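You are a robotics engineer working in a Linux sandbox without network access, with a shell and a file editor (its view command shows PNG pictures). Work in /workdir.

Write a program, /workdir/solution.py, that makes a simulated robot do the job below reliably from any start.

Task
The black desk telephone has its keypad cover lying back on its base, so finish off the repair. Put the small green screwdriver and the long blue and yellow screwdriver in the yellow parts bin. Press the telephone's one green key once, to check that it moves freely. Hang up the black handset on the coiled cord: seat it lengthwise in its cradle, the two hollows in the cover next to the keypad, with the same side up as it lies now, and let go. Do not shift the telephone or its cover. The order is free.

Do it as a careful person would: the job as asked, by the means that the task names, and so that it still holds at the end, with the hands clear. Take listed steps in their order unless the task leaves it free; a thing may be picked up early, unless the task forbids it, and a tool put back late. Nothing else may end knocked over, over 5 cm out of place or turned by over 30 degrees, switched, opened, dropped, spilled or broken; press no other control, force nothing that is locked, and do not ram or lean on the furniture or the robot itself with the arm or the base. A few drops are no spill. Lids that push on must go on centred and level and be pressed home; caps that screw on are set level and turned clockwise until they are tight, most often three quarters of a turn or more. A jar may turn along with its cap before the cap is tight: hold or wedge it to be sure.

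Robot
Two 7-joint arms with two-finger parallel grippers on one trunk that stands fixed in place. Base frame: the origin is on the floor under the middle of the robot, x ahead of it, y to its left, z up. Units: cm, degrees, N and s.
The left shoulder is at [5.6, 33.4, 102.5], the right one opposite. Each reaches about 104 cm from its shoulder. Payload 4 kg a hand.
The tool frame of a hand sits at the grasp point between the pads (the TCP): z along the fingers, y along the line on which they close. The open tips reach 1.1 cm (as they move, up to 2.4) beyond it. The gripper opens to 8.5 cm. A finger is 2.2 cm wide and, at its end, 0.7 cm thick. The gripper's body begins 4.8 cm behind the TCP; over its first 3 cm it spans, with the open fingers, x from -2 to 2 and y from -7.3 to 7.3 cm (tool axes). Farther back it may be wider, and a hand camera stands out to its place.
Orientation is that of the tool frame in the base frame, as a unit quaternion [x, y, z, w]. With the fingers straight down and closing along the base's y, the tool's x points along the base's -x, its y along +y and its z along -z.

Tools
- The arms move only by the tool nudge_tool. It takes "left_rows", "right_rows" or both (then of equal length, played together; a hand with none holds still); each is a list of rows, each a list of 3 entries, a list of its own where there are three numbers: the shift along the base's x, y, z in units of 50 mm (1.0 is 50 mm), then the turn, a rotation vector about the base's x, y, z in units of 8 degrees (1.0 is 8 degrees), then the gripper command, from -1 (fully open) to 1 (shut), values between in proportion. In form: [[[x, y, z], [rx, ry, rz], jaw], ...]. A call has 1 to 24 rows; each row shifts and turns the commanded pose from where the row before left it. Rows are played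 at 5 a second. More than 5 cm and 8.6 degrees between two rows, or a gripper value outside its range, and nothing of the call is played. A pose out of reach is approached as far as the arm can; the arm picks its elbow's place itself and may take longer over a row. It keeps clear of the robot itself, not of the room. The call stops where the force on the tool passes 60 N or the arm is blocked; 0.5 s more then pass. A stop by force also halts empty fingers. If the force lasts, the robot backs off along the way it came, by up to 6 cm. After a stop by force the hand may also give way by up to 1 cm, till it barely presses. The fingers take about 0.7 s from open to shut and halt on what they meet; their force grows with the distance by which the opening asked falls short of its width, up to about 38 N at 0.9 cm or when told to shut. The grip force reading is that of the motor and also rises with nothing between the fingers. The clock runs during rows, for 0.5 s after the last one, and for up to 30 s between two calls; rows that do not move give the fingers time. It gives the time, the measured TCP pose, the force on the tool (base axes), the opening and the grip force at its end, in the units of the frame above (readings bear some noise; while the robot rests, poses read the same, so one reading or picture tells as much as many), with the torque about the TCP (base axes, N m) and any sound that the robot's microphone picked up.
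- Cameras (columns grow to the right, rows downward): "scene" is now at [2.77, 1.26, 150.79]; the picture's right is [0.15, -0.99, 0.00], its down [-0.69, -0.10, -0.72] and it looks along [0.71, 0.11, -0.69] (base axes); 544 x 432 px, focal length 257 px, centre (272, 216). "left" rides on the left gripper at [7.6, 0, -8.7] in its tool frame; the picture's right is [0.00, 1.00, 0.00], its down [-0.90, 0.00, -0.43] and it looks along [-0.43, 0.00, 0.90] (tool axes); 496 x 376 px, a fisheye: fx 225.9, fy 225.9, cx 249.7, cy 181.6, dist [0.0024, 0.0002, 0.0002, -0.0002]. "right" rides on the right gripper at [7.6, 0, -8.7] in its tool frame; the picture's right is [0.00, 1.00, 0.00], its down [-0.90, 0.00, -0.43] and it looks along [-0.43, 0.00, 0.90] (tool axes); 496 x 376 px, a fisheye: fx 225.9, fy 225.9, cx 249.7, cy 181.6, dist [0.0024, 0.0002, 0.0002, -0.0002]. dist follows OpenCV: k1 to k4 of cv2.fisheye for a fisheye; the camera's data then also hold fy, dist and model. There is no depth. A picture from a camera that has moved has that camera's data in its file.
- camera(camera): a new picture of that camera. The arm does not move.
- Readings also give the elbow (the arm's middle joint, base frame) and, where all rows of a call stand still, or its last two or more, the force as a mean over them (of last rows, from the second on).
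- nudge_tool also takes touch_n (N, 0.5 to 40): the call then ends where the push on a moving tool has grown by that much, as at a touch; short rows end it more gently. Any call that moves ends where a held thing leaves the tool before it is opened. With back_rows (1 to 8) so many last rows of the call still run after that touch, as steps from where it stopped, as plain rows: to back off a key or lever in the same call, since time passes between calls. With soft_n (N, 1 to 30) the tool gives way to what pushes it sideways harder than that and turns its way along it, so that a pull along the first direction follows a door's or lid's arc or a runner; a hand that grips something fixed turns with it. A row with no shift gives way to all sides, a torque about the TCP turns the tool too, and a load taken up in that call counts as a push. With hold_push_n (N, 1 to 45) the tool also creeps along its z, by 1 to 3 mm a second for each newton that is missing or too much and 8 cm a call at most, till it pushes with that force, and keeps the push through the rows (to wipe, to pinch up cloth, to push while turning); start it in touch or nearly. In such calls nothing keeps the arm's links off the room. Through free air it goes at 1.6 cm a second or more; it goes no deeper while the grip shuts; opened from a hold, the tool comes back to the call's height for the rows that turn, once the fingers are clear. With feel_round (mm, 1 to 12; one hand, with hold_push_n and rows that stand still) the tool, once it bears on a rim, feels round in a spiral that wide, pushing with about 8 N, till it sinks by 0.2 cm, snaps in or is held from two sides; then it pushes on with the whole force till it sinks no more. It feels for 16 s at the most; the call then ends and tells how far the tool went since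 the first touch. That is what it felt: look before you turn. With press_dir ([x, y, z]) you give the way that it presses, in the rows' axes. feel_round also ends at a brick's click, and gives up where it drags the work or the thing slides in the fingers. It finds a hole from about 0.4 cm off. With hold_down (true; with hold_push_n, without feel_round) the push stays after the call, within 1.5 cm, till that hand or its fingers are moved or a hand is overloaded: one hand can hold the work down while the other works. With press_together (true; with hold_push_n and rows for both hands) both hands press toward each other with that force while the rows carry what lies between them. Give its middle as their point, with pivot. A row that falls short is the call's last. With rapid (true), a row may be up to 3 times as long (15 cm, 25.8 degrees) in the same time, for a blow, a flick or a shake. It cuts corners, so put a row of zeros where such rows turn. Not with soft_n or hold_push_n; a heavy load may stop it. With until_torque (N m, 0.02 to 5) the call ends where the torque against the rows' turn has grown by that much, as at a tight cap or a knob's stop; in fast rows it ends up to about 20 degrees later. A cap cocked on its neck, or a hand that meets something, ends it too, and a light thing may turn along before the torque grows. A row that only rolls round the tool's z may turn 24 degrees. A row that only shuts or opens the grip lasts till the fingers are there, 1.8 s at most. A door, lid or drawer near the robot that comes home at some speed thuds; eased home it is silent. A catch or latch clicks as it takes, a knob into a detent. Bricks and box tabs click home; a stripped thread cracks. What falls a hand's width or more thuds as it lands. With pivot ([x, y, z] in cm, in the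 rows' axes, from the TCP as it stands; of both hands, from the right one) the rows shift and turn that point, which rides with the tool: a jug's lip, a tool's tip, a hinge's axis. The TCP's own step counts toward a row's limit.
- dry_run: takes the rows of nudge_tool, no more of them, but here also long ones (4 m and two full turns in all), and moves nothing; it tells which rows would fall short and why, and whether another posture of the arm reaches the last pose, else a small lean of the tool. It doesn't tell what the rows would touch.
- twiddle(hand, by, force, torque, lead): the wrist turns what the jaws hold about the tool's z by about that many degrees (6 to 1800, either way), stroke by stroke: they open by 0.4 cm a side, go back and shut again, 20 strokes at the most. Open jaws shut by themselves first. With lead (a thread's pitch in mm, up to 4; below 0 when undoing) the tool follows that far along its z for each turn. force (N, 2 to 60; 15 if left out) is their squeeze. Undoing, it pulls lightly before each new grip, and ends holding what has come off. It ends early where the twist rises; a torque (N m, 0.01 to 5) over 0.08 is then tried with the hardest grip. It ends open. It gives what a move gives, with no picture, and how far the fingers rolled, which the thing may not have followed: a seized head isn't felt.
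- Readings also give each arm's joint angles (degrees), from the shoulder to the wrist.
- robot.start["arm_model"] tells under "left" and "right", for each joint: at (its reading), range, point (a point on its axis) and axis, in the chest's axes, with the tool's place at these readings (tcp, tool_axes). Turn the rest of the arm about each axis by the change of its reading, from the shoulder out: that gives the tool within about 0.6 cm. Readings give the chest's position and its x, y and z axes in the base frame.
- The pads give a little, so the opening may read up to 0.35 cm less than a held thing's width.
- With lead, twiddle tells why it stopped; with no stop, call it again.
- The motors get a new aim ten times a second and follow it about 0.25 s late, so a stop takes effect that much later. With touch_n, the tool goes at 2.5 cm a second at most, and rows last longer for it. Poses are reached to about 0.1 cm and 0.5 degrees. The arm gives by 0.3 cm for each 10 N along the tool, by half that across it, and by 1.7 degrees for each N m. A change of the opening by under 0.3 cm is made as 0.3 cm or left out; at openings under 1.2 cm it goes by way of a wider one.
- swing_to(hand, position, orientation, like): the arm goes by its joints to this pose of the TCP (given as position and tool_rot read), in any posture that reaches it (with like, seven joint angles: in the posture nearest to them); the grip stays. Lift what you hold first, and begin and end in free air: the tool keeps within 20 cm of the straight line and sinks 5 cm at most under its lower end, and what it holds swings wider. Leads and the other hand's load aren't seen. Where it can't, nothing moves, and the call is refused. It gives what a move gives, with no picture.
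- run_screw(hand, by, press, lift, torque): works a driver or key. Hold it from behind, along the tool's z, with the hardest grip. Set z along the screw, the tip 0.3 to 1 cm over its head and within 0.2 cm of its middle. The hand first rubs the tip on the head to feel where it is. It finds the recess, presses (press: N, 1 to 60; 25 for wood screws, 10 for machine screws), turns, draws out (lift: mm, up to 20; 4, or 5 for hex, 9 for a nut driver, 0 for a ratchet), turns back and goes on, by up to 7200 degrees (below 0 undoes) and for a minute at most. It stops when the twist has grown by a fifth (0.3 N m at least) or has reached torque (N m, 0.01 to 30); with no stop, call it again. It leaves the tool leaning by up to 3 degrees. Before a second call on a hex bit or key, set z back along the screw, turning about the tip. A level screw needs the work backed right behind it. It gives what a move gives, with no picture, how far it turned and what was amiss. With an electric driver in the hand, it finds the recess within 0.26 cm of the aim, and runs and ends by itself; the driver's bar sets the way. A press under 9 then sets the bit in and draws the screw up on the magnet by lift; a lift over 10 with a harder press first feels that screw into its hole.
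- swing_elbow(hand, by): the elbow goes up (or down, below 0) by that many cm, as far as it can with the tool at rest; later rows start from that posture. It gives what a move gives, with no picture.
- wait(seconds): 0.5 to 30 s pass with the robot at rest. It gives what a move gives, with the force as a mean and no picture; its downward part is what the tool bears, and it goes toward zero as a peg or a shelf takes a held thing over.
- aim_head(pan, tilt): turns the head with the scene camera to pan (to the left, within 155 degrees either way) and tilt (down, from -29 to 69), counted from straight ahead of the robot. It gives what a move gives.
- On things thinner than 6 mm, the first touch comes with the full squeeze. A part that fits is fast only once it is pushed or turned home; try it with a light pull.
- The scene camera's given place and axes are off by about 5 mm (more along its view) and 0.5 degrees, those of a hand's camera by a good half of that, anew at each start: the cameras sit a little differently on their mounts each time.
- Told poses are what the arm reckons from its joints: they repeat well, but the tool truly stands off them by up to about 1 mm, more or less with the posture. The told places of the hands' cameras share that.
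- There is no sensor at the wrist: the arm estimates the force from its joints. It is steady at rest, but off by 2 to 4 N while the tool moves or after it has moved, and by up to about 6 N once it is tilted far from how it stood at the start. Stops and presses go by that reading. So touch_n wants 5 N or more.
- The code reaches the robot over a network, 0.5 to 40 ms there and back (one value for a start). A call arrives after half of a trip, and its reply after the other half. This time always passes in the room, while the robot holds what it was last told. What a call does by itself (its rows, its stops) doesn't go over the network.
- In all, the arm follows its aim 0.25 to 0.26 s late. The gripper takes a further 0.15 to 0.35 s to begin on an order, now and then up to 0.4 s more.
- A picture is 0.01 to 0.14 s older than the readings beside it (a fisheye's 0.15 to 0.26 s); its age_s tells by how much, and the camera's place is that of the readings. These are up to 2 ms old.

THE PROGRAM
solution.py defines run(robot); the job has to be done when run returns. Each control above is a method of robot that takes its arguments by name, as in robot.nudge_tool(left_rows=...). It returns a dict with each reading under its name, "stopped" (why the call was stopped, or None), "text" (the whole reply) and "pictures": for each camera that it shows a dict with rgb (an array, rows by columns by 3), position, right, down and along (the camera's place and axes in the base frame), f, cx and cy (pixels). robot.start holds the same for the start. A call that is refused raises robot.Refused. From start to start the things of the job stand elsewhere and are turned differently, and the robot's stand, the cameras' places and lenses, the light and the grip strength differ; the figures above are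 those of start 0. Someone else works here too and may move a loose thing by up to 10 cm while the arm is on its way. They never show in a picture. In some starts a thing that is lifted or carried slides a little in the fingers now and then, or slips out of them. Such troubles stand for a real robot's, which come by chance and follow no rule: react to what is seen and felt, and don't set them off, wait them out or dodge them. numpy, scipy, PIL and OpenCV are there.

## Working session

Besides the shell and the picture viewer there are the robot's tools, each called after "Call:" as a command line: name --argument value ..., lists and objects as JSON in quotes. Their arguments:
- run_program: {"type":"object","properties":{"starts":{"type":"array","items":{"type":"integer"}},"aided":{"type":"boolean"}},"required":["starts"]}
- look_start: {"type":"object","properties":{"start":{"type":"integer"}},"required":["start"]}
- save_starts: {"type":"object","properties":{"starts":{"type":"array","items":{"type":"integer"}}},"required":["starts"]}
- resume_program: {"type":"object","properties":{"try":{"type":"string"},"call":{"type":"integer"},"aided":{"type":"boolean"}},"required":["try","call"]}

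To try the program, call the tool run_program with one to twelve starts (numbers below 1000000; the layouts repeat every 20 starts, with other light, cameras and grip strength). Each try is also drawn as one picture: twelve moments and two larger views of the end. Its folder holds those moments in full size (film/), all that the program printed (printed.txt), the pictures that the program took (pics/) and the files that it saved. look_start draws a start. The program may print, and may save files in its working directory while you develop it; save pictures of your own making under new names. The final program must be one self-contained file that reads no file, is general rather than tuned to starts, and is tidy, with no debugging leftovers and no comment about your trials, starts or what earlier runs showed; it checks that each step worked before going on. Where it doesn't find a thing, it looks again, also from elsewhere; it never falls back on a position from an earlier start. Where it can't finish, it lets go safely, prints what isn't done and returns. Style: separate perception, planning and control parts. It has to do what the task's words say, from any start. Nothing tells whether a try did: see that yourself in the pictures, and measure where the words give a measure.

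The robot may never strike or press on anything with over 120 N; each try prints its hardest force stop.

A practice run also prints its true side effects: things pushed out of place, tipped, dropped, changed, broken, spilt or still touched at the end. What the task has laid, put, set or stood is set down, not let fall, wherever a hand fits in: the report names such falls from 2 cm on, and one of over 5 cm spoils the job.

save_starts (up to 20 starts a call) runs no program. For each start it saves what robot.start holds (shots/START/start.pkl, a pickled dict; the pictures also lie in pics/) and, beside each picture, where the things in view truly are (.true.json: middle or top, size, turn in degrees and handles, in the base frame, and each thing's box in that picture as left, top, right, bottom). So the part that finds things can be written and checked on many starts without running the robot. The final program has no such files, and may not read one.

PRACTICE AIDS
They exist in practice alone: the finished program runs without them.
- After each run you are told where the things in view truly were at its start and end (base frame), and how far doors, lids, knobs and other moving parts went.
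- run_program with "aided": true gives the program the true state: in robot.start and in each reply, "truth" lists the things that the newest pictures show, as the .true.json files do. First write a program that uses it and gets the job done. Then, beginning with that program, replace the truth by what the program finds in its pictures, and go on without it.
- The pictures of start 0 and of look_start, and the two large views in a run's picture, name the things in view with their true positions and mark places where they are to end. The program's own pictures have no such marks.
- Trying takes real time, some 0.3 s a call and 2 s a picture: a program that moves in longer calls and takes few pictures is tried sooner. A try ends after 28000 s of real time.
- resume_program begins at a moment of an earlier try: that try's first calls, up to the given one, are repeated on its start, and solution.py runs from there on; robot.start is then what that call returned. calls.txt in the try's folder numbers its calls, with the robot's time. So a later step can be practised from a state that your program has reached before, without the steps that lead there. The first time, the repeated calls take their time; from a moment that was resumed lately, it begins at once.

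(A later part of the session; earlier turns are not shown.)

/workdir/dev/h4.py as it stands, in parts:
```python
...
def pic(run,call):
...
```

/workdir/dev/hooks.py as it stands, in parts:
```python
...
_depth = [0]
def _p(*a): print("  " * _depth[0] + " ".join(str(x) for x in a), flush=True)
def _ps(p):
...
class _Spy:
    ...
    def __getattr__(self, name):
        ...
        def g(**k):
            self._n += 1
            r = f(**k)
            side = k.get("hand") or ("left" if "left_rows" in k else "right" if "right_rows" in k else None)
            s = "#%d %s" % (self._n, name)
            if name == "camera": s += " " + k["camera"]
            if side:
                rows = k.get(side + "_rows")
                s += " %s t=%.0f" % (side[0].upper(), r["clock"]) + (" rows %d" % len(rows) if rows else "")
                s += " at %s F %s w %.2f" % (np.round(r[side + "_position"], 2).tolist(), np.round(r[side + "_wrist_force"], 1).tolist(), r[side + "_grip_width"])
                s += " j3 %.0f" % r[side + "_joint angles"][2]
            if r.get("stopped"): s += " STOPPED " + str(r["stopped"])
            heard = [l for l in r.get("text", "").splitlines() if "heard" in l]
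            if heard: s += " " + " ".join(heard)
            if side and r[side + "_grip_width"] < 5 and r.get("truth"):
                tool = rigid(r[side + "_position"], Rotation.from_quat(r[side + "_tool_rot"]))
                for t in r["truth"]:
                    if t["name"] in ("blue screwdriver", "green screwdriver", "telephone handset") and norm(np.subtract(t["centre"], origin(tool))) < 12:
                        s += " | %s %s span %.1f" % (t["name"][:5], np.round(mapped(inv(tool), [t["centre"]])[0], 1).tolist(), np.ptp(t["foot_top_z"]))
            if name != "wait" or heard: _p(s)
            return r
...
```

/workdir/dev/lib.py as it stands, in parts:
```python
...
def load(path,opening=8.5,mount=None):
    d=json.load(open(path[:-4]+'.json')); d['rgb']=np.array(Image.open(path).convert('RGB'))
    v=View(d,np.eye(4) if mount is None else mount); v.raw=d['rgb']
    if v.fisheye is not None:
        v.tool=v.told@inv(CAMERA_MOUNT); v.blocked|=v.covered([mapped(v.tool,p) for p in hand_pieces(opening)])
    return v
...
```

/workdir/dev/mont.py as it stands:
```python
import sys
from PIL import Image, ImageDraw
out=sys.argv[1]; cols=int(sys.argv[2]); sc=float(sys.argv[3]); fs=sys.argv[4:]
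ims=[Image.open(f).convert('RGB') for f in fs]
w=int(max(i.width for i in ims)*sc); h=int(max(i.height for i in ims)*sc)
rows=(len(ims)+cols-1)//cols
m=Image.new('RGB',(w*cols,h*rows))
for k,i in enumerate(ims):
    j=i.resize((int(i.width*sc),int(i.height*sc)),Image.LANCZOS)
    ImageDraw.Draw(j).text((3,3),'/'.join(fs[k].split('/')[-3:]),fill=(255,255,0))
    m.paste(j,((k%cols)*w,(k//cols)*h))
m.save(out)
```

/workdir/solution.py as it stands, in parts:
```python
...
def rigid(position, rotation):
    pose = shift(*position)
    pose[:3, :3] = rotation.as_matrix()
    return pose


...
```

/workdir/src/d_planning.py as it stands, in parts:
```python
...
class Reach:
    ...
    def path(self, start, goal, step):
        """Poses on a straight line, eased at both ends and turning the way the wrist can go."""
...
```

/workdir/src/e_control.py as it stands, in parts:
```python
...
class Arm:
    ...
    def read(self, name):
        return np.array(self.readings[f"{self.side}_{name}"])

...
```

Call:
run_program --starts '[20,21,25,23]' --aided true

```text
start 20: the program ran to its end; ended at 863 s after 651 calls; force stops 0; side effects: blue screwdriver on the floor; picture: runs/017_start20/film.png
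truly, at the start (base frame, cm): green screwdriver middle [78.2, 17.9, 75.6], turned 23.0 degrees; parts bin middle [71.1, 32.9, 81.2], turned -45.0 degrees; blue screwdriver middle [80.1, -7.6, 75.9], turned -141.0 degrees; telephone handset middle [51.4, 17.6, 77.0], turned 166.0 degrees; handset cradle top [64.0, 0.7, 77.7], turned -45.0 degrees; strip of black tape middle [44.7, 5.0, 75.0], turned -45.0 degrees; coiled cord middle [56.9, 21.1, 75.5]; telephone cover middle [68.5, -2.2, 78.0], turned -45.0 degrees; telephone base middle [70.2, -0.7, 76.7], turned -46.0 degrees
truly, at the end (base frame, cm): green screwdriver middle [78.2, 17.9, 75.6], turned 23.0 degrees; parts bin middle [71.1, 32.9, 81.2], turned -45.0 degrees; blue screwdriver middle [66.0, -8.9, 0.9], turned -96.0 degrees; speaker key middle [68.3, -11.3, 78.2], slid to -0.0 (shut 0.0, open 0.2); telephone handset middle [51.4, 17.6, 77.0], turned 166.0 degrees; handset cradle top [63.9, 0.8, 77.7], turned -45.0 degrees; coiled cord middle [56.9, 21.1, 75.5]; strip of black tape middle [44.7, 5.0, 75.0], turned -45.0 degrees; hook switch middle [68.8, 5.7, 78.6], slid to -0.0 (shut 0.0, open 0.6)
truly, parts that move: multimeter dial turns from 0 (shut) to 90 (open) degrees: -0 at the start, -0 to -0 on the way, -0 at the end; glue gun trigger slides from 0 (shut) to 11 (open) mm: -0 at the start, -0 to -0 on the way, -0 at the end; speaker key slides from 0 (shut) to 2 (open) mm: -0 at the start, -0 to 1.5 on the way, -0 at the end; two key slides from 0 (shut) to 2 (open) mm: -0 at the start, -0 to -0 on the way, -0 at the end; hold key slides from 0 (shut) to 2 (open) mm: -0 at the start, -0 to -0 on the way, -0 at the end; one key slides from 0 (shut) to 2 (open) mm: -0 at the start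, -0 to -0 on the way, -0 at the end; mute key slides from 0 (shut) to 2 (open) mm: -0 at the start, -0 to -0 on the way, -0 at the end; memory one key slides from 0 (shut) to 2 (open) mm: -0 at the start, -0 to -0 on the way, -0 at the end
        #612 nudge_tool R t=819 rows 2 at [46.27, 39.98, 96.04] F [-0.2, -3.0, -0.3] w 2.18 j3 -36
        #614 nudge_tool R t=821 rows 1 at [46.27, 39.98, 96.04] F [-0.1, -3.0, -0.3] w 2.18 j3 -36
        #616 nudge_tool R t=823 rows 2 at [46.27, 39.98, 96.04] F [-0.1, -3.0, -0.3] w 2.18 j3 -36
        #618 nudge_tool R t=825 rows 1 at [46.27, 39.98, 96.04] F [-0.1, -3.1, -0.3] w 2.18 j3 -36
        #620 nudge_tool R t=828 rows 2 at [46.27, 39.98, 96.04] F [-0.2, -3.0, -0.3] w 2.18 j3 -36
        #622 nudge_tool R t=830 rows 1 at [46.27, 39.98, 96.04] F [-0.2, -3.0, -0.3] w 2.18 j3 -36
        #624 nudge_tool R t=832 rows 2 at [46.27, 39.98, 96.04] F [-0.1, -3.0, -0.2] w 2.18 j3 -36
        #626 nudge_tool R t=834 rows 1 at [46.27, 39.98, 96.04] F [-0.1, -2.9, -0.3] w 2.18 j3 -36
        #628 nudge_tool R t=837 rows 2 at [46.27, 39.98, 96.04] F [-0.1, -3.0, -0.2] w 2.18 j3 -36
        #630 nudge_tool R t=839 rows 1 at [46.27, 39.98, 96.04] F [-0.1, -3.1, -0.3] w 2.18 j3 -36
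        #632 nudge_tool R t=841 rows 2 at [46.27, 39.98, 96.04] F [-0.2, -3.1, -0.3] w 2.18 j3 -36
        #634 nudge_tool R t=843 rows 1 at [46.27, 39.98, 96.04] F [-0.1, -3.0, -0.3] w 2.18 j3 -36
        #636 nudge_tool R t=846 rows 2 at [46.27, 39.98, 96.04] F [-0.1, -3.0, -0.3] w 2.18 j3 -36
        #638 nudge_tool R t=848 rows 1 at [46.27, 39.98, 96.04] F [-0.2, -3.0, -0.4] w 2.18 j3 -36
      ! find: the handset is not to be seen
    ! hover_over: the handset is not to be seen
  ! pick_up: the handset is not to be seen
! hang_up: the handset is not to be seen
Could not hang up the handset: the handset is not to be seen
> recover
  #640 nudge_tool R t=850 rows 2 at [46.27, 39.98, 96.04] F [-0.2, -3.0, -0.3] w 2.18 j3 -36
  #642 nudge_tool R t=852 rows 1 at [46.27, 39.98, 96.04] F [-0.1, -3.0, -0.3] w 2.18 j3 -36
! recover: the right arm did not get through: out of reach
#644 nudge_tool R t=854 rows 2 at [46.27, 39.98, 96.04] F [-0.2, -3.0, -0.3] w 2.18 j3 -36
#646 nudge_tool R t=857 rows 1 at [46.27, 39.98, 96.04] F [-0.3, -3.0, -0.4] w 2.18 j3 -36
Could not park an arm: the right arm did not get through: out of reach
> recover
  #648 nudge_tool R t=859 rows 2 at [46.27, 39.98, 96.04] F [-0.2, -3.0, -0.4] w 2.18 j3 -36
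  #650 nudge_tool R t=861 rows 1 at [46.27, 39.98, 96.04] F [-0.2, -3.0, -0.4] w 2.18 j3 -36
! recover: the right arm did not get through: out of reach
Not done: put the blue screwdriver in the bin; put the green screwdriver in the bin; hang up the handset
cpu 45 s

start 21: the program ran to its end; ended at 551 s after 260 calls; force stops 0; side effects: none; picture: runs/017_start21/film.png
truly, at the start (base frame, cm): parts bin middle [64.0, 32.9, 81.2], turned -45.0 degrees; blue screwdriver middle [73.1, -7.6, 75.9], turned -141.0 degrees; telephone handset middle [44.3, 17.6, 77.0], turned 166.0 degrees; handset cradle top [56.9, 0.8, 77.7], turned -45.0 degrees; coiled cord middle [49.8, 21.1, 75.5]; strip of black tape middle [37.7, 5.1, 75.0], turned -45.0 degrees
truly, at the end (base frame, cm): green screwdriver middle [66.7, 32.1, 76.0], turned -100.0 degrees; parts bin middle [64.0, 32.9, 81.2], turned -45.0 degrees; blue screwdriver middle [63.7, 34.5, 76.3], turned 75.0 degrees; speaker key middle [61.3, -11.3, 78.2], slid to -0.0 (shut 0.0, open 0.2); telephone handset middle [56.8, 0.6, 79.7], turned -45.0 degrees; handset cradle top [56.9, 0.8, 77.7], turned -45.0 degrees
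truly, parts that move: glue gun trigger slides from 0 (shut) to 11 (open) mm: -0 at the start, -0 to -0 on the way, -0 at the end; speaker key slides from 0 (shut) to 2 (open) mm: -0 at the start, -0 to 1.5 on the way, -0 at the end; hold key slides from 0 (shut) to 2 (open) mm: -0 at the start, -0 to -0 on the way, -0 at the end; two key slides from 0 (shut) to 2 (open) mm: -0 at the start, -0 to -0 on the way, -0 at the end; memory one key slides from 0 (shut) to 2 (open) mm: -0 at the start, -0 to -0 on the way, -0 at the end; mute key slides from 0 (shut) to 2 (open) mm: -0 at the start, -0 to -0 on the way, -0 at the end; one key slides from 0 (shut) to 2 (open) mm: -0 at the start, -0 to -0 on the way, -0 at the end; exit key slides from 0 (shut) to 2 (open) mm: -0 at the start, -0 to -0 on the way, -0 at the end
03 -0.08 0.00|yaw 0.3 pitch -0.0)
  < look_at_load View
  > measure_keypad left View
      phone (61.50 -2.16 75.00|yaw -45.0 pitch -0.0) keys 12 {'left': [-0.03, 0.2, 0.15, -0.08, 0.06, -0.25], 'right': [-0.33, -0.22, -0.39, -0.26, 0.0, -0.0]}
  < measure_keypad True
  > carry (56.51 0.47 89.45|yaw 44.7 pitch -23.0)
    #243 nudge_tool L t=521 rows 6 at [56.66, 0.47, 89.4] F [1.3, -0.6, -1.9] w 4.47 j3 25 | telep [-0.5, 0.0, 1.6] span 5.6
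  > seat_handset (56.51 0.47 81.45|yaw 44.7 pitch -23.0)
    > feel_toward (56.51 0.47 83.45|yaw 44.7 pitch -23.0)
      #244 nudge_tool L t=524 rows 16 at [56.62, 0.47, 83.39] F [1.5, -0.7, -0.4] w 4.47 j3 25 | telep [-0.5, 0.0, 1.6] span 5.7
    < feel_toward 0.12
    > press (56.51 0.47 81.45|yaw 44.7 pitch -23.0) [0.0, 0.0, -1.0] array(15,) 6.00
      #245 nudge_tool L t=526 rows 3 at [56.64, 0.46, 83.02] F [1.0, -0.6, -0.1] w 4.47 j3 25 | telep [-0.5, 0.0, 1.7] span 5.6
      #246 nudge_tool L t=527 rows 3 at [56.62, 0.48, 82.79] F [0.4, -0.2, -0.1] w 4.47 j3 25 | telep [-0.5, 0.0, 1.6] span 5.6
      #247 nudge_tool L t=528 rows 3 at [56.57, 0.44, 82.59] F [0.1, -0.1, -0.5] w 4.47 j3 25 | telep [-0.4, 0.0, 1.7] span 5.6
      #248 nudge_tool L t=529 rows 3 at [56.62, 0.44, 82.39] F [0.7, -0.1, -1.5] w 4.47 j3 25 | telep [-0.4, 0.0, 1.6] span 5.6
      #249 nudge_tool L t=530 rows 3 at [56.64, 0.43, 82.22] F [1.0, -0.5, -1.6] w 4.47 j3 25 | telep [-0.5, -0.0, 1.7] span 5.6
      #250 nudge_tool L t=531 rows 3 at [56.65, 0.45, 82.02] F [0.6, -0.3, -0.9] w 4.47 j3 25 | telep [-0.5, -0.0, 1.7] span 5.6
      #251 nudge_tool L t=532 rows 3 at [56.6, 0.42, 81.82] F [1.3, -0.4, -1.0] w 4.47 j3 25 | telep [-0.4, 0.0, 1.7] span 5.6
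      #252 nudge_tool L t=534 rows 3 at [56.6, 0.43, 81.6] F [1.2, -0.3, -0.8] w 4.47 j3 25 heard: click | telep [-0.4, 0.0, 1.7] span 5.6
      #253 nudge_tool L t=535 rows 3 at [56.63, 0.43, 81.42] F [1.1, -0.6, -0.5] w 4.47 j3 25 | telep [-0.5, -0.0, 1.7] span 5.6
    < press True
    #254 nudge_tool L t=536 rows 3 at [56.63, 0.42, 81.43] F [1.2, -0.7, 0.8] w 6.03 j3 25
  < seat_handset True
  > let_go
    #255 nudge_tool L t=539 rows 13 at [56.61, 0.41, 95.45] F [1.8, 0.5, -0.7] w 6.03 j3 26
    #256 nudge_tool L t=541 rows 3 at [56.6, 0.42, 95.46] F [1.7, 0.5, -0.4] w 8.52 j3 26
  > check_cradle
    #257 swing_to L t=546 at [58.59, -5.25, 95.52] F [1.2, 0.7, -1.3] w 8.52 j3 -1
    #259 camera left
#260 swing_to L t=551 at [25.98, 26.01, 118.04] F [0.8, 0.0, -0.1] w 8.52 j3 0
Done.
cpu 112 s

start 25: the program ran to its end; ended at 437 s after 205 calls; force stops 0; side effects: none; picture: runs/017_start25/film.png
truly, at the start (base frame, cm): green screwdriver middle [79.6, 20.9, 75.6], turned -1.0 degrees; parts bin middle [64.0, 25.8, 81.2], turned -45.0 degrees; blue screwdriver middle [73.1, -14.7, 75.9], turned -141.0 degrees; telephone handset middle [44.3, 10.6, 77.0], turned 166.0 degrees; handset cradle top [56.9, -6.3, 77.7], turned -45.0 degrees; star key middle [56.3, -13.5, 78.2], slid to -0.0 (shut 0.0, open 0.2); zero key middle [57.9, -15.1, 78.2], slid to -0.0 (shut 0.0, open 0.2); seven key middle [57.6, -12.2, 78.3], slid to -0.0 (shut 0.0, open 0.2); hash key middle [59.5, -16.7, 78.2], slid to -0.0 (shut 0.0, open 0.2); telephone cover middle [61.5, -9.2, 78.0], turned -45.0 degrees; coiled cord middle [49.8, 14.0, 75.5]; strip of black tape middle [37.7, -2.0, 75.0], turned -45.0 degrees; telephone base middle [63.1, -7.7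, 76.7], turned -46.0 degrees; smartphone middle [73.7, -25.1, 79.5], turned -40.0 degrees
truly, at the end (base frame, cm): green screwdriver middle [68.1, 25.8, 76.0], turned -96.0 degrees; parts bin middle [64.0, 25.8, 81.2], turned -45.0 degrees; blue screwdriver middle [64.2, 26.9, 76.3], turned 77.0 degrees; speaker key middle [61.2, -18.3, 78.2], slid to -0.0 (shut 0.0, open 0.2); telephone handset middle [56.8, -6.5, 79.7], turned -45.0 degrees; handset cradle top [56.9, -6.3, 77.7], turned -45.0 degrees
truly, parts that move: star key slides from 0 (shut) to 2 (open) mm: -0 at the start, -0 to -0 on the way, -0 at the end; zero key slides from 0 (shut) to 2 (open) mm: -0 at the start, -0 to -0 on the way, -0 at the end; seven key slides from 0 (shut) to 2 (open) mm: -0 at the start, -0 to -0 on the way, -0 at the end; hash key slides from 0 (shut) to 2 (open) mm: -0 at the start, -0 to -0 on the way, -0 at the end; multimeter dial turns from 0 (shut) to 90 (open) degrees: -0 at the start, -0 to -0 on the way, -0 at the end; speaker key slides from 0 (shut) to 2 (open) mm: -0 at the start, -0 to 1.5 on the way, -0 at the end; hold key slides from 0 (shut) to 2 (open) mm: -0 at the start, -0 to -0 on the way, -0 at the end; mute key slides from 0 (shut) to 2 (open) mm: -0 at the start, -0 to -0 on the way, -0 at the end
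0.0)
  < look_at_load View
  > measure_keypad left View
      phone (61.45 -9.20 75.00|yaw -45.0 pitch -0.0) keys 14 {'left': [-0.32, 0.38, -0.71, 0.2, 0.08, -0.08], 'right': [-0.08, -0.11, -0.2, -0.12, 0.03, -0.09]}
  < measure_keypad True
  > carry (56.58 -6.63 89.45|yaw 44.7 pitch -23.0)
    #188 nudge_tool L t=406 rows 6 at [56.66, -6.66, 89.38] F [-3.1, 0.4, -0.7] w 4.48 j3 10 | telep [-0.4, 0.1, 1.7] span 5.7
  > seat_handset (56.58 -6.63 81.45|yaw 44.7 pitch -23.0)
    > feel_toward (56.58 -6.63 83.45|yaw 44.7 pitch -23.0)
      #189 nudge_tool L t=410 rows 16 at [56.66, -6.62, 83.48] F [-0.5, -5.1, -1.2] w 4.48 j3 10 | telep [-0.4, 0.1, 1.6] span 5.7
    < feel_toward 0.09
    > press (56.58 -6.63 81.45|yaw 44.7 pitch -23.0) [0.0, 0.0, -1.0] array(15,) 6.00
      #190 nudge_tool L t=411 rows 3 at [56.58, -6.66, 83.1] F [-1.7, -0.5, -2.1] w 4.48 j3 11 | telep [-0.4, 0.0, 1.7] span 5.7
      #191 nudge_tool L t=412 rows 3 at [56.61, -6.65, 82.86] F [-1.1, -1.3, -0.2] w 4.48 j3 11 | telep [-0.4, 0.1, 1.7] span 5.7
      #192 nudge_tool L t=414 rows 3 at [56.62, -6.63, 82.69] F [-0.4, -2.0, 0.2] w 4.48 j3 11 | telep [-0.4, 0.1, 1.7] span 5.7
      #193 nudge_tool L t=415 rows 3 at [56.63, -6.64, 82.45] F [0.4, -0.7, -1.3] w 4.48 j3 11 | telep [-0.4, 0.1, 1.7] span 5.7
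      #194 nudge_tool L t=416 rows 3 at [56.66, -6.64, 82.27] F [0.6, -1.2, -0.3] w 4.48 j3 11 | telep [-0.4, 0.1, 1.6] span 5.7
      #195 nudge_tool L t=417 rows 3 at [56.67, -6.59, 82.12] F [-1.1, -2.4, -0.3] w 4.48 j3 11 | telep [-0.5, 0.1, 1.7] span 5.7
      #196 nudge_tool L t=418 rows 3 at [56.65, -6.6, 81.91] F [1.5, -3.2, -0.3] w 4.48 j3 11 | telep [-0.4, 0.0, 1.7] span 5.7
      #197 nudge_tool L t=419 rows 3 at [56.58, -6.63, 81.69] F [-0.1, -3.1, -0.1] w 4.48 j3 11 heard: click | telep [-0.4, 0.1, 1.6] span 5.7
      #198 nudge_tool L t=420 rows 3 at [56.59, -6.62, 81.48] F [0.7, -2.4, -0.7] w 4.48 j3 11 | telep [-0.5, 0.1, 1.7] span 5.7
    < press True
    #199 nudge_tool L t=422 rows 3 at [56.6, -6.62, 81.49] F [0.7, -2.4, 0.2] w 6.02 j3 11
  < seat_handset True
  > let_go
    #200 nudge_tool L t=425 rows 13 at [56.66, -6.66, 95.52] F [-1.8, 0.4, -2.2] w 6.02 j3 11
    #201 nudge_tool L t=427 rows 3 at [56.65, -6.64, 95.51] F [-1.4, -0.3, -1.5] w 8.48 j3 11
  > check_cradle
    #202 swing_to L t=432 at [58.68, -12.04, 95.56] F [-2.3, -2.3, -1.2] w 8.48 j3 -0
    #204 camera left
#205 swing_to L t=437 at [25.93, 26.0, 118.02] F [-0.6, -1.2, -1.6] w 8.48 j3 1
Done.
cpu 65 s

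start 23: the program ran to its end; ended at 330 s after 158 calls; force stops 0; side effects: none; picture: runs/017_start23/film.png
truly, at the start (base frame, cm): green screwdriver middle [78.4, 0.2, 75.6], turned 21.0 degrees; parts bin middle [67.5, 15.2, 81.2], turned -45.0 degrees; blue screwdriver middle [76.6, -25.3, 75.9], turned -141.0 degrees; telephone handset middle [47.8, 0.0, 77.0], turned 166.0 degrees; handset cradle top [60.4, -16.9, 77.7], turned -45.0 degrees; coiled cord middle [53.4, 3.4, 75.5]; strip of black tape middle [41.2, -12.6, 75.0], turned -45.0 degrees; star key middle [59.9, -24.1, 78.2], slid to -0.0 (shut 0.0, open 0.2); seven key middle [61.2, -22.8, 78.3], slid to -0.0 (shut 0.0, open 0.2); four key middle [62.4, -21.5, 78.5], slid to -0.0 (shut 0.0, open 0.2); zero key middle [61.4, -25.7, 78.2], slid to -0.0 (shut 0.0, open 0.2); eight key middle [62.7, -24.4, 78.3], slid to -0.0 (shut 0.0, open 0.2); one key middle [63.7, -20.3, 78.7], slid to -0.0 (shut 0.0, open 0.2); hash key middle [63.0, -27.3, 78.2], slid to -0.0 (shut 0.0, open 0.2); telephone cover middle [65.0, -19.8, 78.0], turned -45.0 degrees
truly, at the end (base frame, cm): green screwdriver middle [70.0, 13.9, 76.0], turned 11.0 degrees; parts bin middle [67.5, 15.3, 81.2], turned -45.0 degrees; blue screwdriver middle [66.7, 15.8, 76.3], turned -168.0 degrees; speaker key middle [64.8, -28.9, 78.2], slid to -0.0 (shut 0.0, open 0.2); telephone handset middle [60.4, -17.1, 79.7], turned -44.0 degrees; handset cradle top [60.4, -16.9, 77.7], turned -45.0 degrees
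truly, parts that move: star key slides from 0 (shut) to 2 (open) mm: -0 at the start, -0 to -0 on the way, -0 at the end; seven key slides from 0 (shut) to 2 (open) mm: -0 at the start, -0 to -0 on the way, -0 at the end; four key slides from 0 (shut) to 2 (open) mm: -0 at the start, -0 to -0 on the way, -0 at the end; zero key slides from 0 (shut) to 2 (open) mm: -0 at the start, -0 to -0 on the way, -0 at the end; eight key slides from 0 (shut) to 2 (open) mm: -0 at the start, -0 to -0 on the way, -0 at the end; one key slides from 0 (shut) to 2 (open) mm: -0 at the start, -0 to -0 on the way, -0 at the end; hash key slides from 0 (shut) to 2 (open) mm: -0 at the start, -0 to -0 on the way, -0 at the end; speaker key slides from 0 (shut) to 2 (open) mm: -0 at the start, -0 to 1.5 on the way, -0 at the end
> measure_keypad right View
      phone (65.08 -19.86 75.00|yaw -45.1 pitch -0.0) keys 17 {'left': [-0.05, 0.17, -0.1, -0.06, -0.01, 0.14], 'right': [0.12, -0.16, -0.3, -0.24, 0.15, -0.25]}
  < measure_keypad True
  > carry (60.08 -17.37 89.46|yaw 45.1 pitch -17.0)
    #141 nudge_tool R t=302 rows 6 at [60.15, -17.37, 89.42] F [-0.6, -0.1, -1.3] w 4.44 j3 -12 | telep [-0.2, -0.0, 1.8] span 5.6
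  > seat_handset (60.08 -17.37 81.46|yaw 45.1 pitch -17.0)
    > feel_toward (60.08 -17.37 83.46|yaw 45.1 pitch -17.0)
      #142 nudge_tool R t=306 rows 16 at [60.17, -17.35, 83.43] F [0.2, -0.7, -1.2] w 4.44 j3 -12 | telep [-0.2, -0.0, 1.8] span 5.6
    < feel_toward 0.09
    > press (60.08 -17.37 81.46|yaw 45.1 pitch -17.0) [0.0, 0.0, -1.0] array(15,) 6.00
      #143 nudge_tool R t=307 rows 3 at [60.2, -17.37, 83.06] F [0.1, -0.8, -0.9] w 4.44 j3 -12 | telep [-0.2, -0.1, 1.8] span 5.6
      #144 nudge_tool R t=308 rows 3 at [60.18, -17.37, 82.84] F [0.8, -1.4, -0.9] w 4.44 j3 -12 | telep [-0.2, -0.0, 1.8] span 5.6
      #145 nudge_tool R t=310 rows 3 at [60.19, -17.35, 82.68] F [0.5, -0.8, 0.0] w 4.44 j3 -12 | telep [-0.2, -0.0, 1.7] span 5.6
      #146 nudge_tool R t=311 rows 3 at [60.18, -17.34, 82.45] F [0.3, 0.4, 0.6] w 4.44 j3 -12 | telep [-0.2, -0.0, 1.8] span 5.6
      #147 nudge_tool R t=312 rows 3 at [60.18, -17.36, 82.29] F [1.0, 0.6, 0.0] w 4.44 j3 -12 | telep [-0.2, -0.0, 1.7] span 5.6
      #148 nudge_tool R t=313 rows 3 at [60.17, -17.32, 82.05] F [-0.1, -0.6, -0.2] w 4.44 j3 -12 | telep [-0.2, 0.0, 1.8] span 5.6
      #149 nudge_tool R t=314 rows 3 at [60.17, -17.36, 81.87] F [0.2, 0.0, -1.4] w 4.44 j3 -12 | telep [-0.2, -0.0, 1.8] span 5.7
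      #150 nudge_tool R t=315 rows 3 at [60.17, -17.34, 81.67] F [0.0, 0.9, -0.8] w 4.44 j3 -12 heard: click | telep [-0.2, -0.0, 1.8] span 5.6
      #151 nudge_tool R t=316 rows 3 at [60.17, -17.35, 81.49] F [0.3, 0.6, -0.7] w 4.44 j3 -12 | telep [-0.2, -0.0, 1.7] span 5.6
    < press True
    #152 nudge_tool R t=318 rows 3 at [60.17, -17.36, 81.5] F [1.2, 1.0, 0.6] w 6.03 j3 -12
  < seat_handset True
  > let_go
    #153 nudge_tool R t=321 rows 13 at [60.13, -17.37, 95.39] F [0.2, 0.5, -1.2] w 6.03 j3 -13
    #154 nudge_tool R t=323 rows 3 at [60.13, -17.37, 95.39] F [0.1, 0.5, -1.2] w 8.53 j3 -13
  > check_cradle
    #155 swing_to R t=325 at [63.03, -24.88, 95.68] F [1.1, 1.3, 0.2] w 8.53 j3 -0
    #157 camera right
#158 swing_to R t=330 at [25.99, -26.03, 117.98] F [1.0, 0.1, -1.6] w 8.53 j3 -1
Done.
cpu 49 s
```

```bash
cd /workdir && python - <<'E'
s=open('/workdir/dev/hooks.py').read()
s=s.replace('''def _p(*a): print("  " * _depth[0] + " ".join(str(x) for x in a), flush=True)''','''_log = []
def _p(*a):
    if not _log: _log.append(open("log.txt", "w"))
    print("  " * _depth[0] + " ".join(str(x) for x in a), file=_log[0], flush=True)''')
s=s.replace('''s += " STOPPED " + str(r["stopped"])''','''s += " STOPPED " + str(r["stopped"])[11:75]''')
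open('/workdir/dev/hooks.py','w').write(s)
E
cat > dev/log.sh <<'E'
#!/bin/bash
# log.sh run [from to width]: the log without routine lines
f=/workdir/runs/$1/log.txt; [ -f $f ] || f=$(ls /workdir/runs/$1/*/log.txt 2>/dev/null | head -1); [ -f "$f" ] || f=/workdir/runs/$1/printed.txt
grep -v "locate .* None\|< feel\|> feel\|< look_at\|> look_at\|< measure\|> measure\|> refine\|> calibrate\|> close_on\|> hover\|> let_go\|camera [lr]" $f | sed 's/^ *//; s/nudge_tool/nt/; s/ screwdriver//g' | cut -c1-${4:-170} | sed -n "${2:-1},${3:-400}p"
E
dev/log.sh 017_start20 48 125 190
```

```text
locate green (78.13 17.96 75.63|yaw 22.9 pitch 3.0)
#44 swing_to R t=114 at [80.57, -5.44, 95.46] F [-0.8, -2.0, 2.6] w 8.50 j3 0
locate blue (80.16 -7.60 75.90|yaw -141.6 pitch 3.0)
locate parts bin (70.98 33.21 75.00|yaw -44.9 pitch -0.0)
locate green (78.07 18.07 75.63|yaw 23.3 pitch 3.0)
#47 swing_to R t=123 at [84.64, -4.36, 96.07] F [-1.2, -2.3, 2.0] w 8.50 j3 1
locate blue (80.17 -7.68 75.90|yaw -141.0 pitch 3.0)
locate parts bin (70.84 33.53 75.00|yaw -44.3 pitch -0.0)
< refine Grasp('right', -6.5, 180, 30) open 3.5 cost 2.23 tool (84.61 -4.38 77.89|yaw 34.4 pitch -29.7)
#50 nt R t=127 rows 3 at [84.65, -4.33, 96.14] F [-0.8, -1.7, 1.9] w 3.55 j3 1
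#51 nt R t=129 rows 6 at [84.63, -4.3, 85.91] F [-0.3, -2.2, 2.0] w 3.55 j3 1 | blue  [-9.9, 1.1, 5.8] span 4.0
locate blue (80.24 -7.74 75.90|yaw -140.7 pitch 3.0)
locate parts bin (70.84 33.53 75.00|yaw -44.3 pitch -0.0)
< refine Grasp('right', -6.5, 180, 30) open 4.8 cost 2.12 tool (85.04 -4.88 77.89|yaw 34.7 pitch -29.7)
#54 nt R t=133 rows 3 at [84.62, -4.29, 85.93] F [-0.3, -2.4, 1.9] w 4.88 j3 1 | blue  [-9.9, 1.1, 5.8] span 4.0
#55 nt R t=134 rows 1 at [84.99, -4.83, 85.83] F [-0.1, -1.7, 2.3] w 4.88 j3 1 | blue  [-9.8, 0.4, 5.8] span 4.0
< hover_over Grasp('right', -6.5, 180, 30) open 4.8 cost 2.12 tool (85.04 -4.88 77.89|yaw 34.7 pitch -29.7)
#56 nt R t=139 rows 21 at [85.05, -4.84, 77.78] F [0.5, -2.6, 3.5] w 4.88 j3 -1 | blue  [-5.8, -0.8, -1.1] span 4.0
#59 nt R t=141 rows 1 at [85.06, -4.85, 77.93] F [0.0, -2.6, 3.2] w 4.88 j3 -1 | blue  [-5.9, -0.8, -1.0] span 4.0
#60 nt R t=142 rows 3 at [85.05, -4.86, 77.96] F [-0.6, -1.9, 5.0] w 2.73 j3 -1 | blue  [-5.4, 0.7, -1.1] span 3.6
< close_on True
#61 nt R t=144 rows 7 at [85.06, -4.89, 85.24] F [-0.5, -1.9, 1.8] w 0.00 j3 -0 STOPPED stopped in row 7 (right hand): the held thing left the tool; the commanded pose is now the measured on
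! pick_up: it slipped out of the fingers
! stow: it slipped out of the fingers
Could not put the blue in the bin: it slipped out of the fingers
> recover
#63 nt R t=147 rows 3 at [85.06, -4.9, 85.24] F [-1.1, -2.4, 1.6] w 4.37 j3 -0 | blue  [-9.6, 0.4, 5.3] span 4.0
#64 nt R t=149 rows 7 at [85.07, -4.88, 93.15] F [0.5, -2.9, 0.0] w 4.37 j3 1
#65 nt R t=150 rows 2 at [85.02, -4.93, 96.0] F [-0.7, -3.6, 1.6] w 4.37 j3 -1
#66 nt R t=152 rows 3 at [85.01, -4.88, 96.02] F [-0.7, -2.6, 1.4] w 8.50 j3 -1
> stow blue
> check_bin
#67 swing_to R t=154 at [65.81, 28.45, 99.06] F [-1.3, -3.0, 1.7] w 8.50 j3 0
locate parts bin (70.98 32.99 75.00|yaw -44.5 pitch -0.0)
in bin []
> pick_up blue function
> find blue
#70 swing_to R t=158 at [80.91, -6.09, 95.6] F [0.8, -1.9, 2.5] w 8.50 j3 0
locate blue (80.23 -7.73 75.90|yaw -120.8 pitch 3.0)
locate parts bin (70.98 32.99 75.00|yaw -44.5 pitch -0.0)
locate green (78.06 18.10 75.63|yaw 23.4 pitch 3.0)
#73 swing_to R t=171 at [79.51, -8.92, 95.82] F [0.5, -1.4, 2.0] w 8.50 j3 2
locate blue (80.26 -7.68 75.90|yaw -121.7 pitch 3.0)
locate parts bin (70.98 32.99 75.00|yaw -44.5 pitch -0.0)
< refine Grasp('right', 0.8, 0, -18) open 1.4 cost 3.73 tool (79.53 -8.86 77.67|yaw -121.7 pitch 18.0)
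#76 nt R t=176 rows 3 at [79.52, -8.93, 95.83] F [0.6, -1.4, 2.0] w 1.44 j3 2
#77 nt R t=178 rows 6 at [79.47, -8.91, 85.63] F [0.7, -1.2, 1.3] w 1.44 j3 3 | blue  [1.8, -0.1, 9.7] span 4.0
locate blue (79.72 -7.42 75.90|yaw -134.0 pitch 3.0)
locate parts bin (70.98 32.99 75.00|yaw -44.5 pitch -0.0)
< refine Grasp('right', 0.8, 0, -18) open 2.0 cost 4.70 tool (78.91 -8.65 77.83|yaw -136.6 pitch 17.8)
#80 nt R t=183 rows 3 at [79.56, -8.87, 85.66] F [1.0, -1.5, 1.8] w 2.03 j3 3 | blue  [1.8, -0.0, 9.7] span 4.0
#81 nt R t=184 rows 4 at [78.89, -8.69, 85.91] F [0.1, -1.4, 1.6] w 2.03 j3 3 | blue  [1.6, -1.7, 9.9] span 4.0
< hover_over Grasp('right', 0.8, 0, -18) open 2.0 cost 4.70 tool (78.91 -8.65 77.83|yaw -136.6 pitch 17.8)
#82 nt R t=189 rows 21 at [79.15, -8.63, 78.75] F [-1.2, -2.6, 9.8] w 2.03 j3 3 | blue  [-0.4, -0.6, 3.1] span 4.0
< close_on False
> find blue
#84 nt R t=193 rows 10 at [78.89, -8.71, 89.26] F [-0.3, -2.6, 0.6] w 2.03 j3 4
#86 nt R t=196 rows 3 at [78.9, -8.64, 95.8] F [0.1, -3.3, 2.1] w 2.03 j3 3
#87 nt R t=197 rows 3 at [78.93, -8.65, 95.9] F [-0.1, -2.6, 2.9] w 8.50 j3 3
#88 swing_to R t=205 at [81.09, -4.21, 95.48] F [0.2, -2.5, 1.1] w 8.50 j3 -0
locate blue (80.14 -7.72 75.90|yaw -121.2 pitch 3.0)
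locate parts bin (70.95 33.26 75.00|yaw -45.1 pitch -0.0)
locate green (78.07 18.09 75.63|yaw 23.8 pitch 3.0)
#91 swing_to R t=214 at [79.4, -8.94, 95.88] F [0.2, -2.2, 1.9] w 8.50 j3 -0
locate blue (80.22 -7.75 75.90|yaw -120.9 pitch 3.0)
locate parts bin (70.95 33.26 75.00|yaw -45.1 pitch -0.0)
< refine Grasp('right', 0.8, 180, 18) open 2.0 cost 3.57 tool (79.51 -8.94 77.67|yaw 59.1 pitch -18.0)
#94 nt R t=219 rows 3 at [79.41, -8.95, 95.86] F [0.3, -2.2, 1.8] w 1.99 j3 -0
#95 nt R t=221 rows 6 at [79.45, -8.88, 85.6] F [-0.3, -2.4, 1.7] w 1.99 j3 -0 | blue  [-1.8, -0.0, 9.6] span 4.0
locate blue (80.21 -7.72 75.90|yaw -121.5 pitch 3.0)
< refine Grasp('right', 0.8, 180, 18) open 2.0 cost 3.58 tool (79.49 -8.90 77.67|yaw 58.5 pitch -18.0)
#98 nt R t=225 rows 1 at [79.46, -8.89, 85.59] F [0.1, -2.0, 1.9] w 1.99 j3 -0 | blue  [-1.8, -0.0, 9.6] span 4.0
< hover_over Grasp('right', 0.8, 180, 18) open 2.0 cost 3.58 tool (79.49 -8.90 77.67|yaw 58.5 pitch -18.0)
#99 nt R t=230 rows 21 at [79.45, -8.84, 77.65] F [-1.5, -0.7, 4.3] w 1.95 j3 -1 | blue  [0.6, 0.0, 2.0] span 4.0
#102 nt R t=232 rows 3 at [79.48, -8.79, 77.66] F [-0.1, -0.2, 3.2] w 0.55 j3 -1 | blue  [0.7, -0.0, 2.1] span 4.0
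< close_on True
#103 nt R t=234 rows 7 at [79.49, -8.9, 85.65] F [-0.1, -2.4, 0.5] w 0.55 j3 -1 | blue  [0.7, -0.1, 2.1] span 4.0
fit_held [0.4s] told (80.21 -7.71 83.85|yaw -121.3 pitch 2.8) fitted (80.20 -7.81 83.84|yaw -121.3 pitch 2.8) rel (0.09 0.05 0.00|yaw 0.0 pitch 0.0)
```

View /workdir/runs/017_start20/film.png

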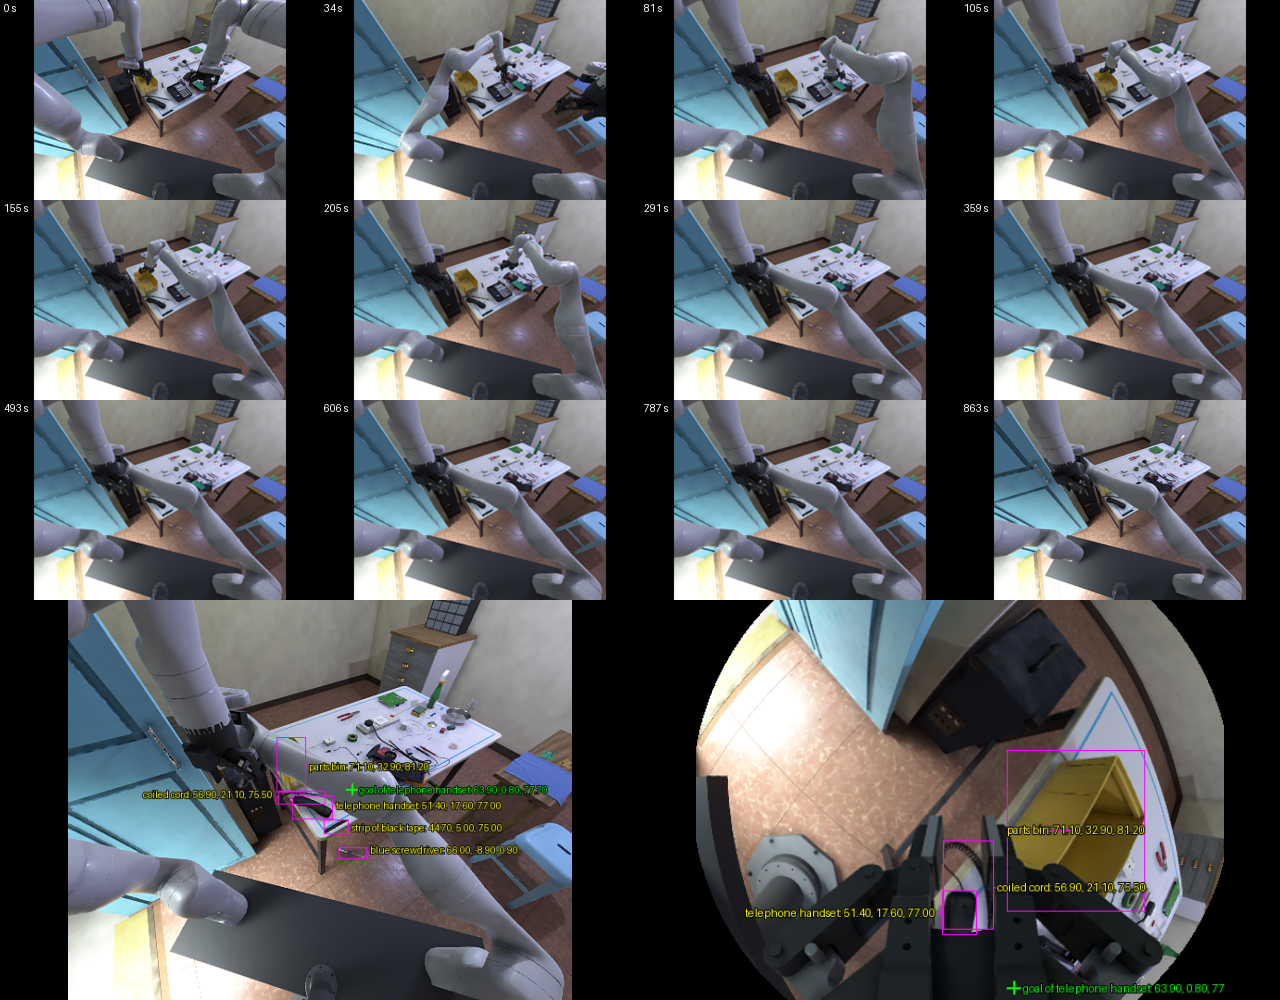

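```bash
cd /workdir && dev/log.sh 017_start20 126 165 200; grep -n "locate blue" runs/017_start20/printed.txt | head -3; python dev/mont.py view/a.png 3 0.8 $(python - <<'E'
import sys; sys.path.insert(0,'/workdir/dev')
from h4 import pic
print(*[pic('017_start20',c) for c in (49,53,58,72,79,90)])
E
)
```

```text
> lower_into_bin 3.50
into_bin Placement(inf tool (71.30 32.77 78.49|yaw -173.2 pitch -17.5) thing (70.11 32.11 76.76|yaw 10.9 pitch 3.0))
< lower_into_bin False
> hand_over
plan_onto_table [2.6s] Placement(3.21 tool (46.27 39.97 78.27|yaw 95.3 pitch -17.1) thing (46.95 41.26 75.90|yaw -90.0 pitch 3.0))
> lay_on_table (46.27 39.97 78.27|yaw 95.3 pitch -17.1)
> carry (46.27 39.97 86.27|yaw 95.3 pitch -17.1)
#106 nt R t=240 rows 4 at [79.47, -8.94, 91.16] F [-0.2, -1.3, -0.3] w 0.55 j3 -2 | blue  [0.7, -0.0, 2.0] span 5.4
#107 nt R t=244 rows 18 at [59.58, 20.6, 91.27] F [0.9, -3.7, 1.0] w 0.55 j3 3 | blue  [0.6, -0.1, 2.1] span 6.1
#108 nt R t=248 rows 13 at [46.22, 40.0, 91.13] F [-0.8, -2.5, 1.0] w 0.55 j3 -20 | blue  [0.7, -0.0, 2.0] span 4.5
#109 swing_elbow R t=249 at [46.22, 39.99, 91.21] F [-0.8, -2.2, 0.7] w 0.55 j3 -20 | blue  [0.7, -0.0, 2.0] span 4.5
#110 nt R t=250 rows 4 at [46.25, 40.03, 86.19] F [-0.2, -1.7, 1.8] w 0.55 j3 -20 | blue  [0.7, -0.1, 2.0] span 3.7
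#111 nt R t=255 rows 21 at [46.25, 39.96, 78.18] F [-0.8, -1.6, -0.2] w 0.55 j3 -18 | blue  [0.7, -0.0, 2.0] span 3.7
#112 nt R t=257 rows 3 at [46.26, 40.03, 78.2] F [-1.0, -1.9, 0.6] w 2.18 j3 -18 heard: thud, thud
#113 nt R t=261 rows 13 at [46.2, 40.01, 92.95] F [0.6, -2.8, 1.1] w 2.18 j3 -34
#114 nt R t=262 rows 2 at [46.27, 40.01, 95.74] F [-0.1, -2.8, 1.0] w 2.18 j3 -36
! let_go: the right arm did not get through: out of reach
! lay_on_table: the right arm did not get through: out of reach
! hand_over: the right arm did not get through: out of reach
! stow: the right arm did not get through: out of reach
Could not put the blue in the bin: the right arm did not get through: out of reach
> recover
#116 nt R t=265 rows 2 at [46.25, 39.99, 96.05] F [-0.4, -3.3, -0.3] w 2.18 j3 -36
#118 nt R t=268 rows 1 at [46.27, 39.98, 96.04] F [-0.3, -3.3, -0.4] w 2.18 j3 -36
! recover: the right arm did not get through: out of reach
> stow blue
> check_bin
#120 nt R t=270 rows 2 at [46.27, 39.98, 96.04] F [-0.3, -3.3, -0.3] w 2.18 j3 -36
#122 nt R t=272 rows 1 at [46.27, 39.98, 96.04] F [-0.3, -3.3, -0.3] w 2.18 j3 -36
! check_bin: the right arm did not get through: out of reach
! stow: the right arm did not get through: out of reach
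Could not put the blue in the bin: the right arm did not get through: out of reach
> recover
#124 nt R t=274 rows 2 at [46.27, 39.98, 96.04] F [-0.3, -3.2, -0.3] w 2.18 j3 -36
#126 nt R t=276 rows 1 at [46.27, 39.98, 96.04] F [-0.3, -3.3, -0.3] w 2.18 j3 -36
! recover: the right arm did not get through: out of reach
> stow green
> check_bin
#128 nt R t=279 rows 2 at [46.27, 39.98, 96.04] F [-0.3, -3.3, -0.3] w 2.18 j3 -36
#130 nt R t=281 rows 1 at [46.27, 39.98, 96.04] F [-0.4, -3.3, -0.2] w 2.18 j3 -36
67:      locate blue screwdriver None
75:          locate blue screwdriver (80.04 -7.37 75.90|yaw -144.3 pitch 3.0)
80:          locate blue screwdriver (80.16 -7.60 75.90|yaw -141.6 pitch 3.0)
```

View /workdir/view/a.png

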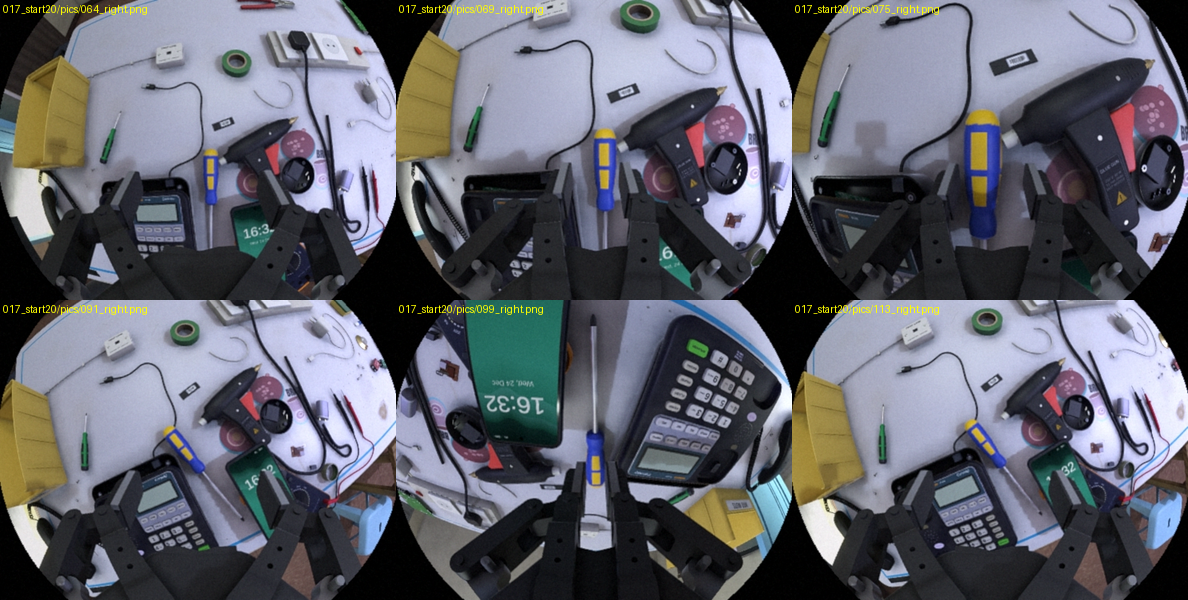

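```bash
cd /workdir && cat > dev/exp5.py <<'E'

def run(robot):
    readings=dict(robot.start)
    import pickle
    readings.update({k:v for k,v in pickle.load(open('/workdir/shots/0/start.pkl','rb')).items() if k not in readings}) if False else None
    def st(r,tag):
        tool=rigid(r['right_position'],Rotation.from_quat(r['right_tool_rot']))
        t=[t for t in r.get('truth',[]) if t['name']=='blue screwdriver']
        print(tag,r['right_position'],r['right_wrist_force'],r['right_grip_width'],r['right_gripper_force'],r['stopped'],t and (t[0]['centre'],t[0]['yaw'],t[0].get('tilt'),t[0]['foot_top_z']))
    z=[0,0,0]
    print(np.round(Rotation.from_quat(robot.start['right_tool_rot']).as_matrix(),3))
    st(robot.start,'start')
    r=robot.nudge_tool(right_rows=[[z,z,1.0]]*3); st(r,'shut'); robot.wait(seconds=0.5); robot.camera(camera='right'); robot.camera(camera='scene')
    for k in range(5):
        r=robot.nudge_tool(right_rows=[[[0,0,0.1],z,1.0]]*(1+k//2*2)); st(r,'up'); robot.wait(seconds=0.5); robot.camera(camera='right')
E
cat src/a_*.py dev/exp5.py > solution.py; ls runs/017_start20/pics | head -30 | tr '\n' ' '
```

```text
000_left.json 000_left.png 000_right.json 000_right.png 000_scene.json 000_scene.png 007_scene.json 007_scene.png 011_left.json 011_left.png 015_left.json 015_left.png 019_left.json 019_left.png 024_right.json 024_right.png 028_right.json 028_right.png 032_right.json 032_right.png 037_right.json 037_right.png 053_right.json 053_right.png 056_right.json 056_right.png 060_right.json 060_right.png 064_right.json 064_right.png 
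```

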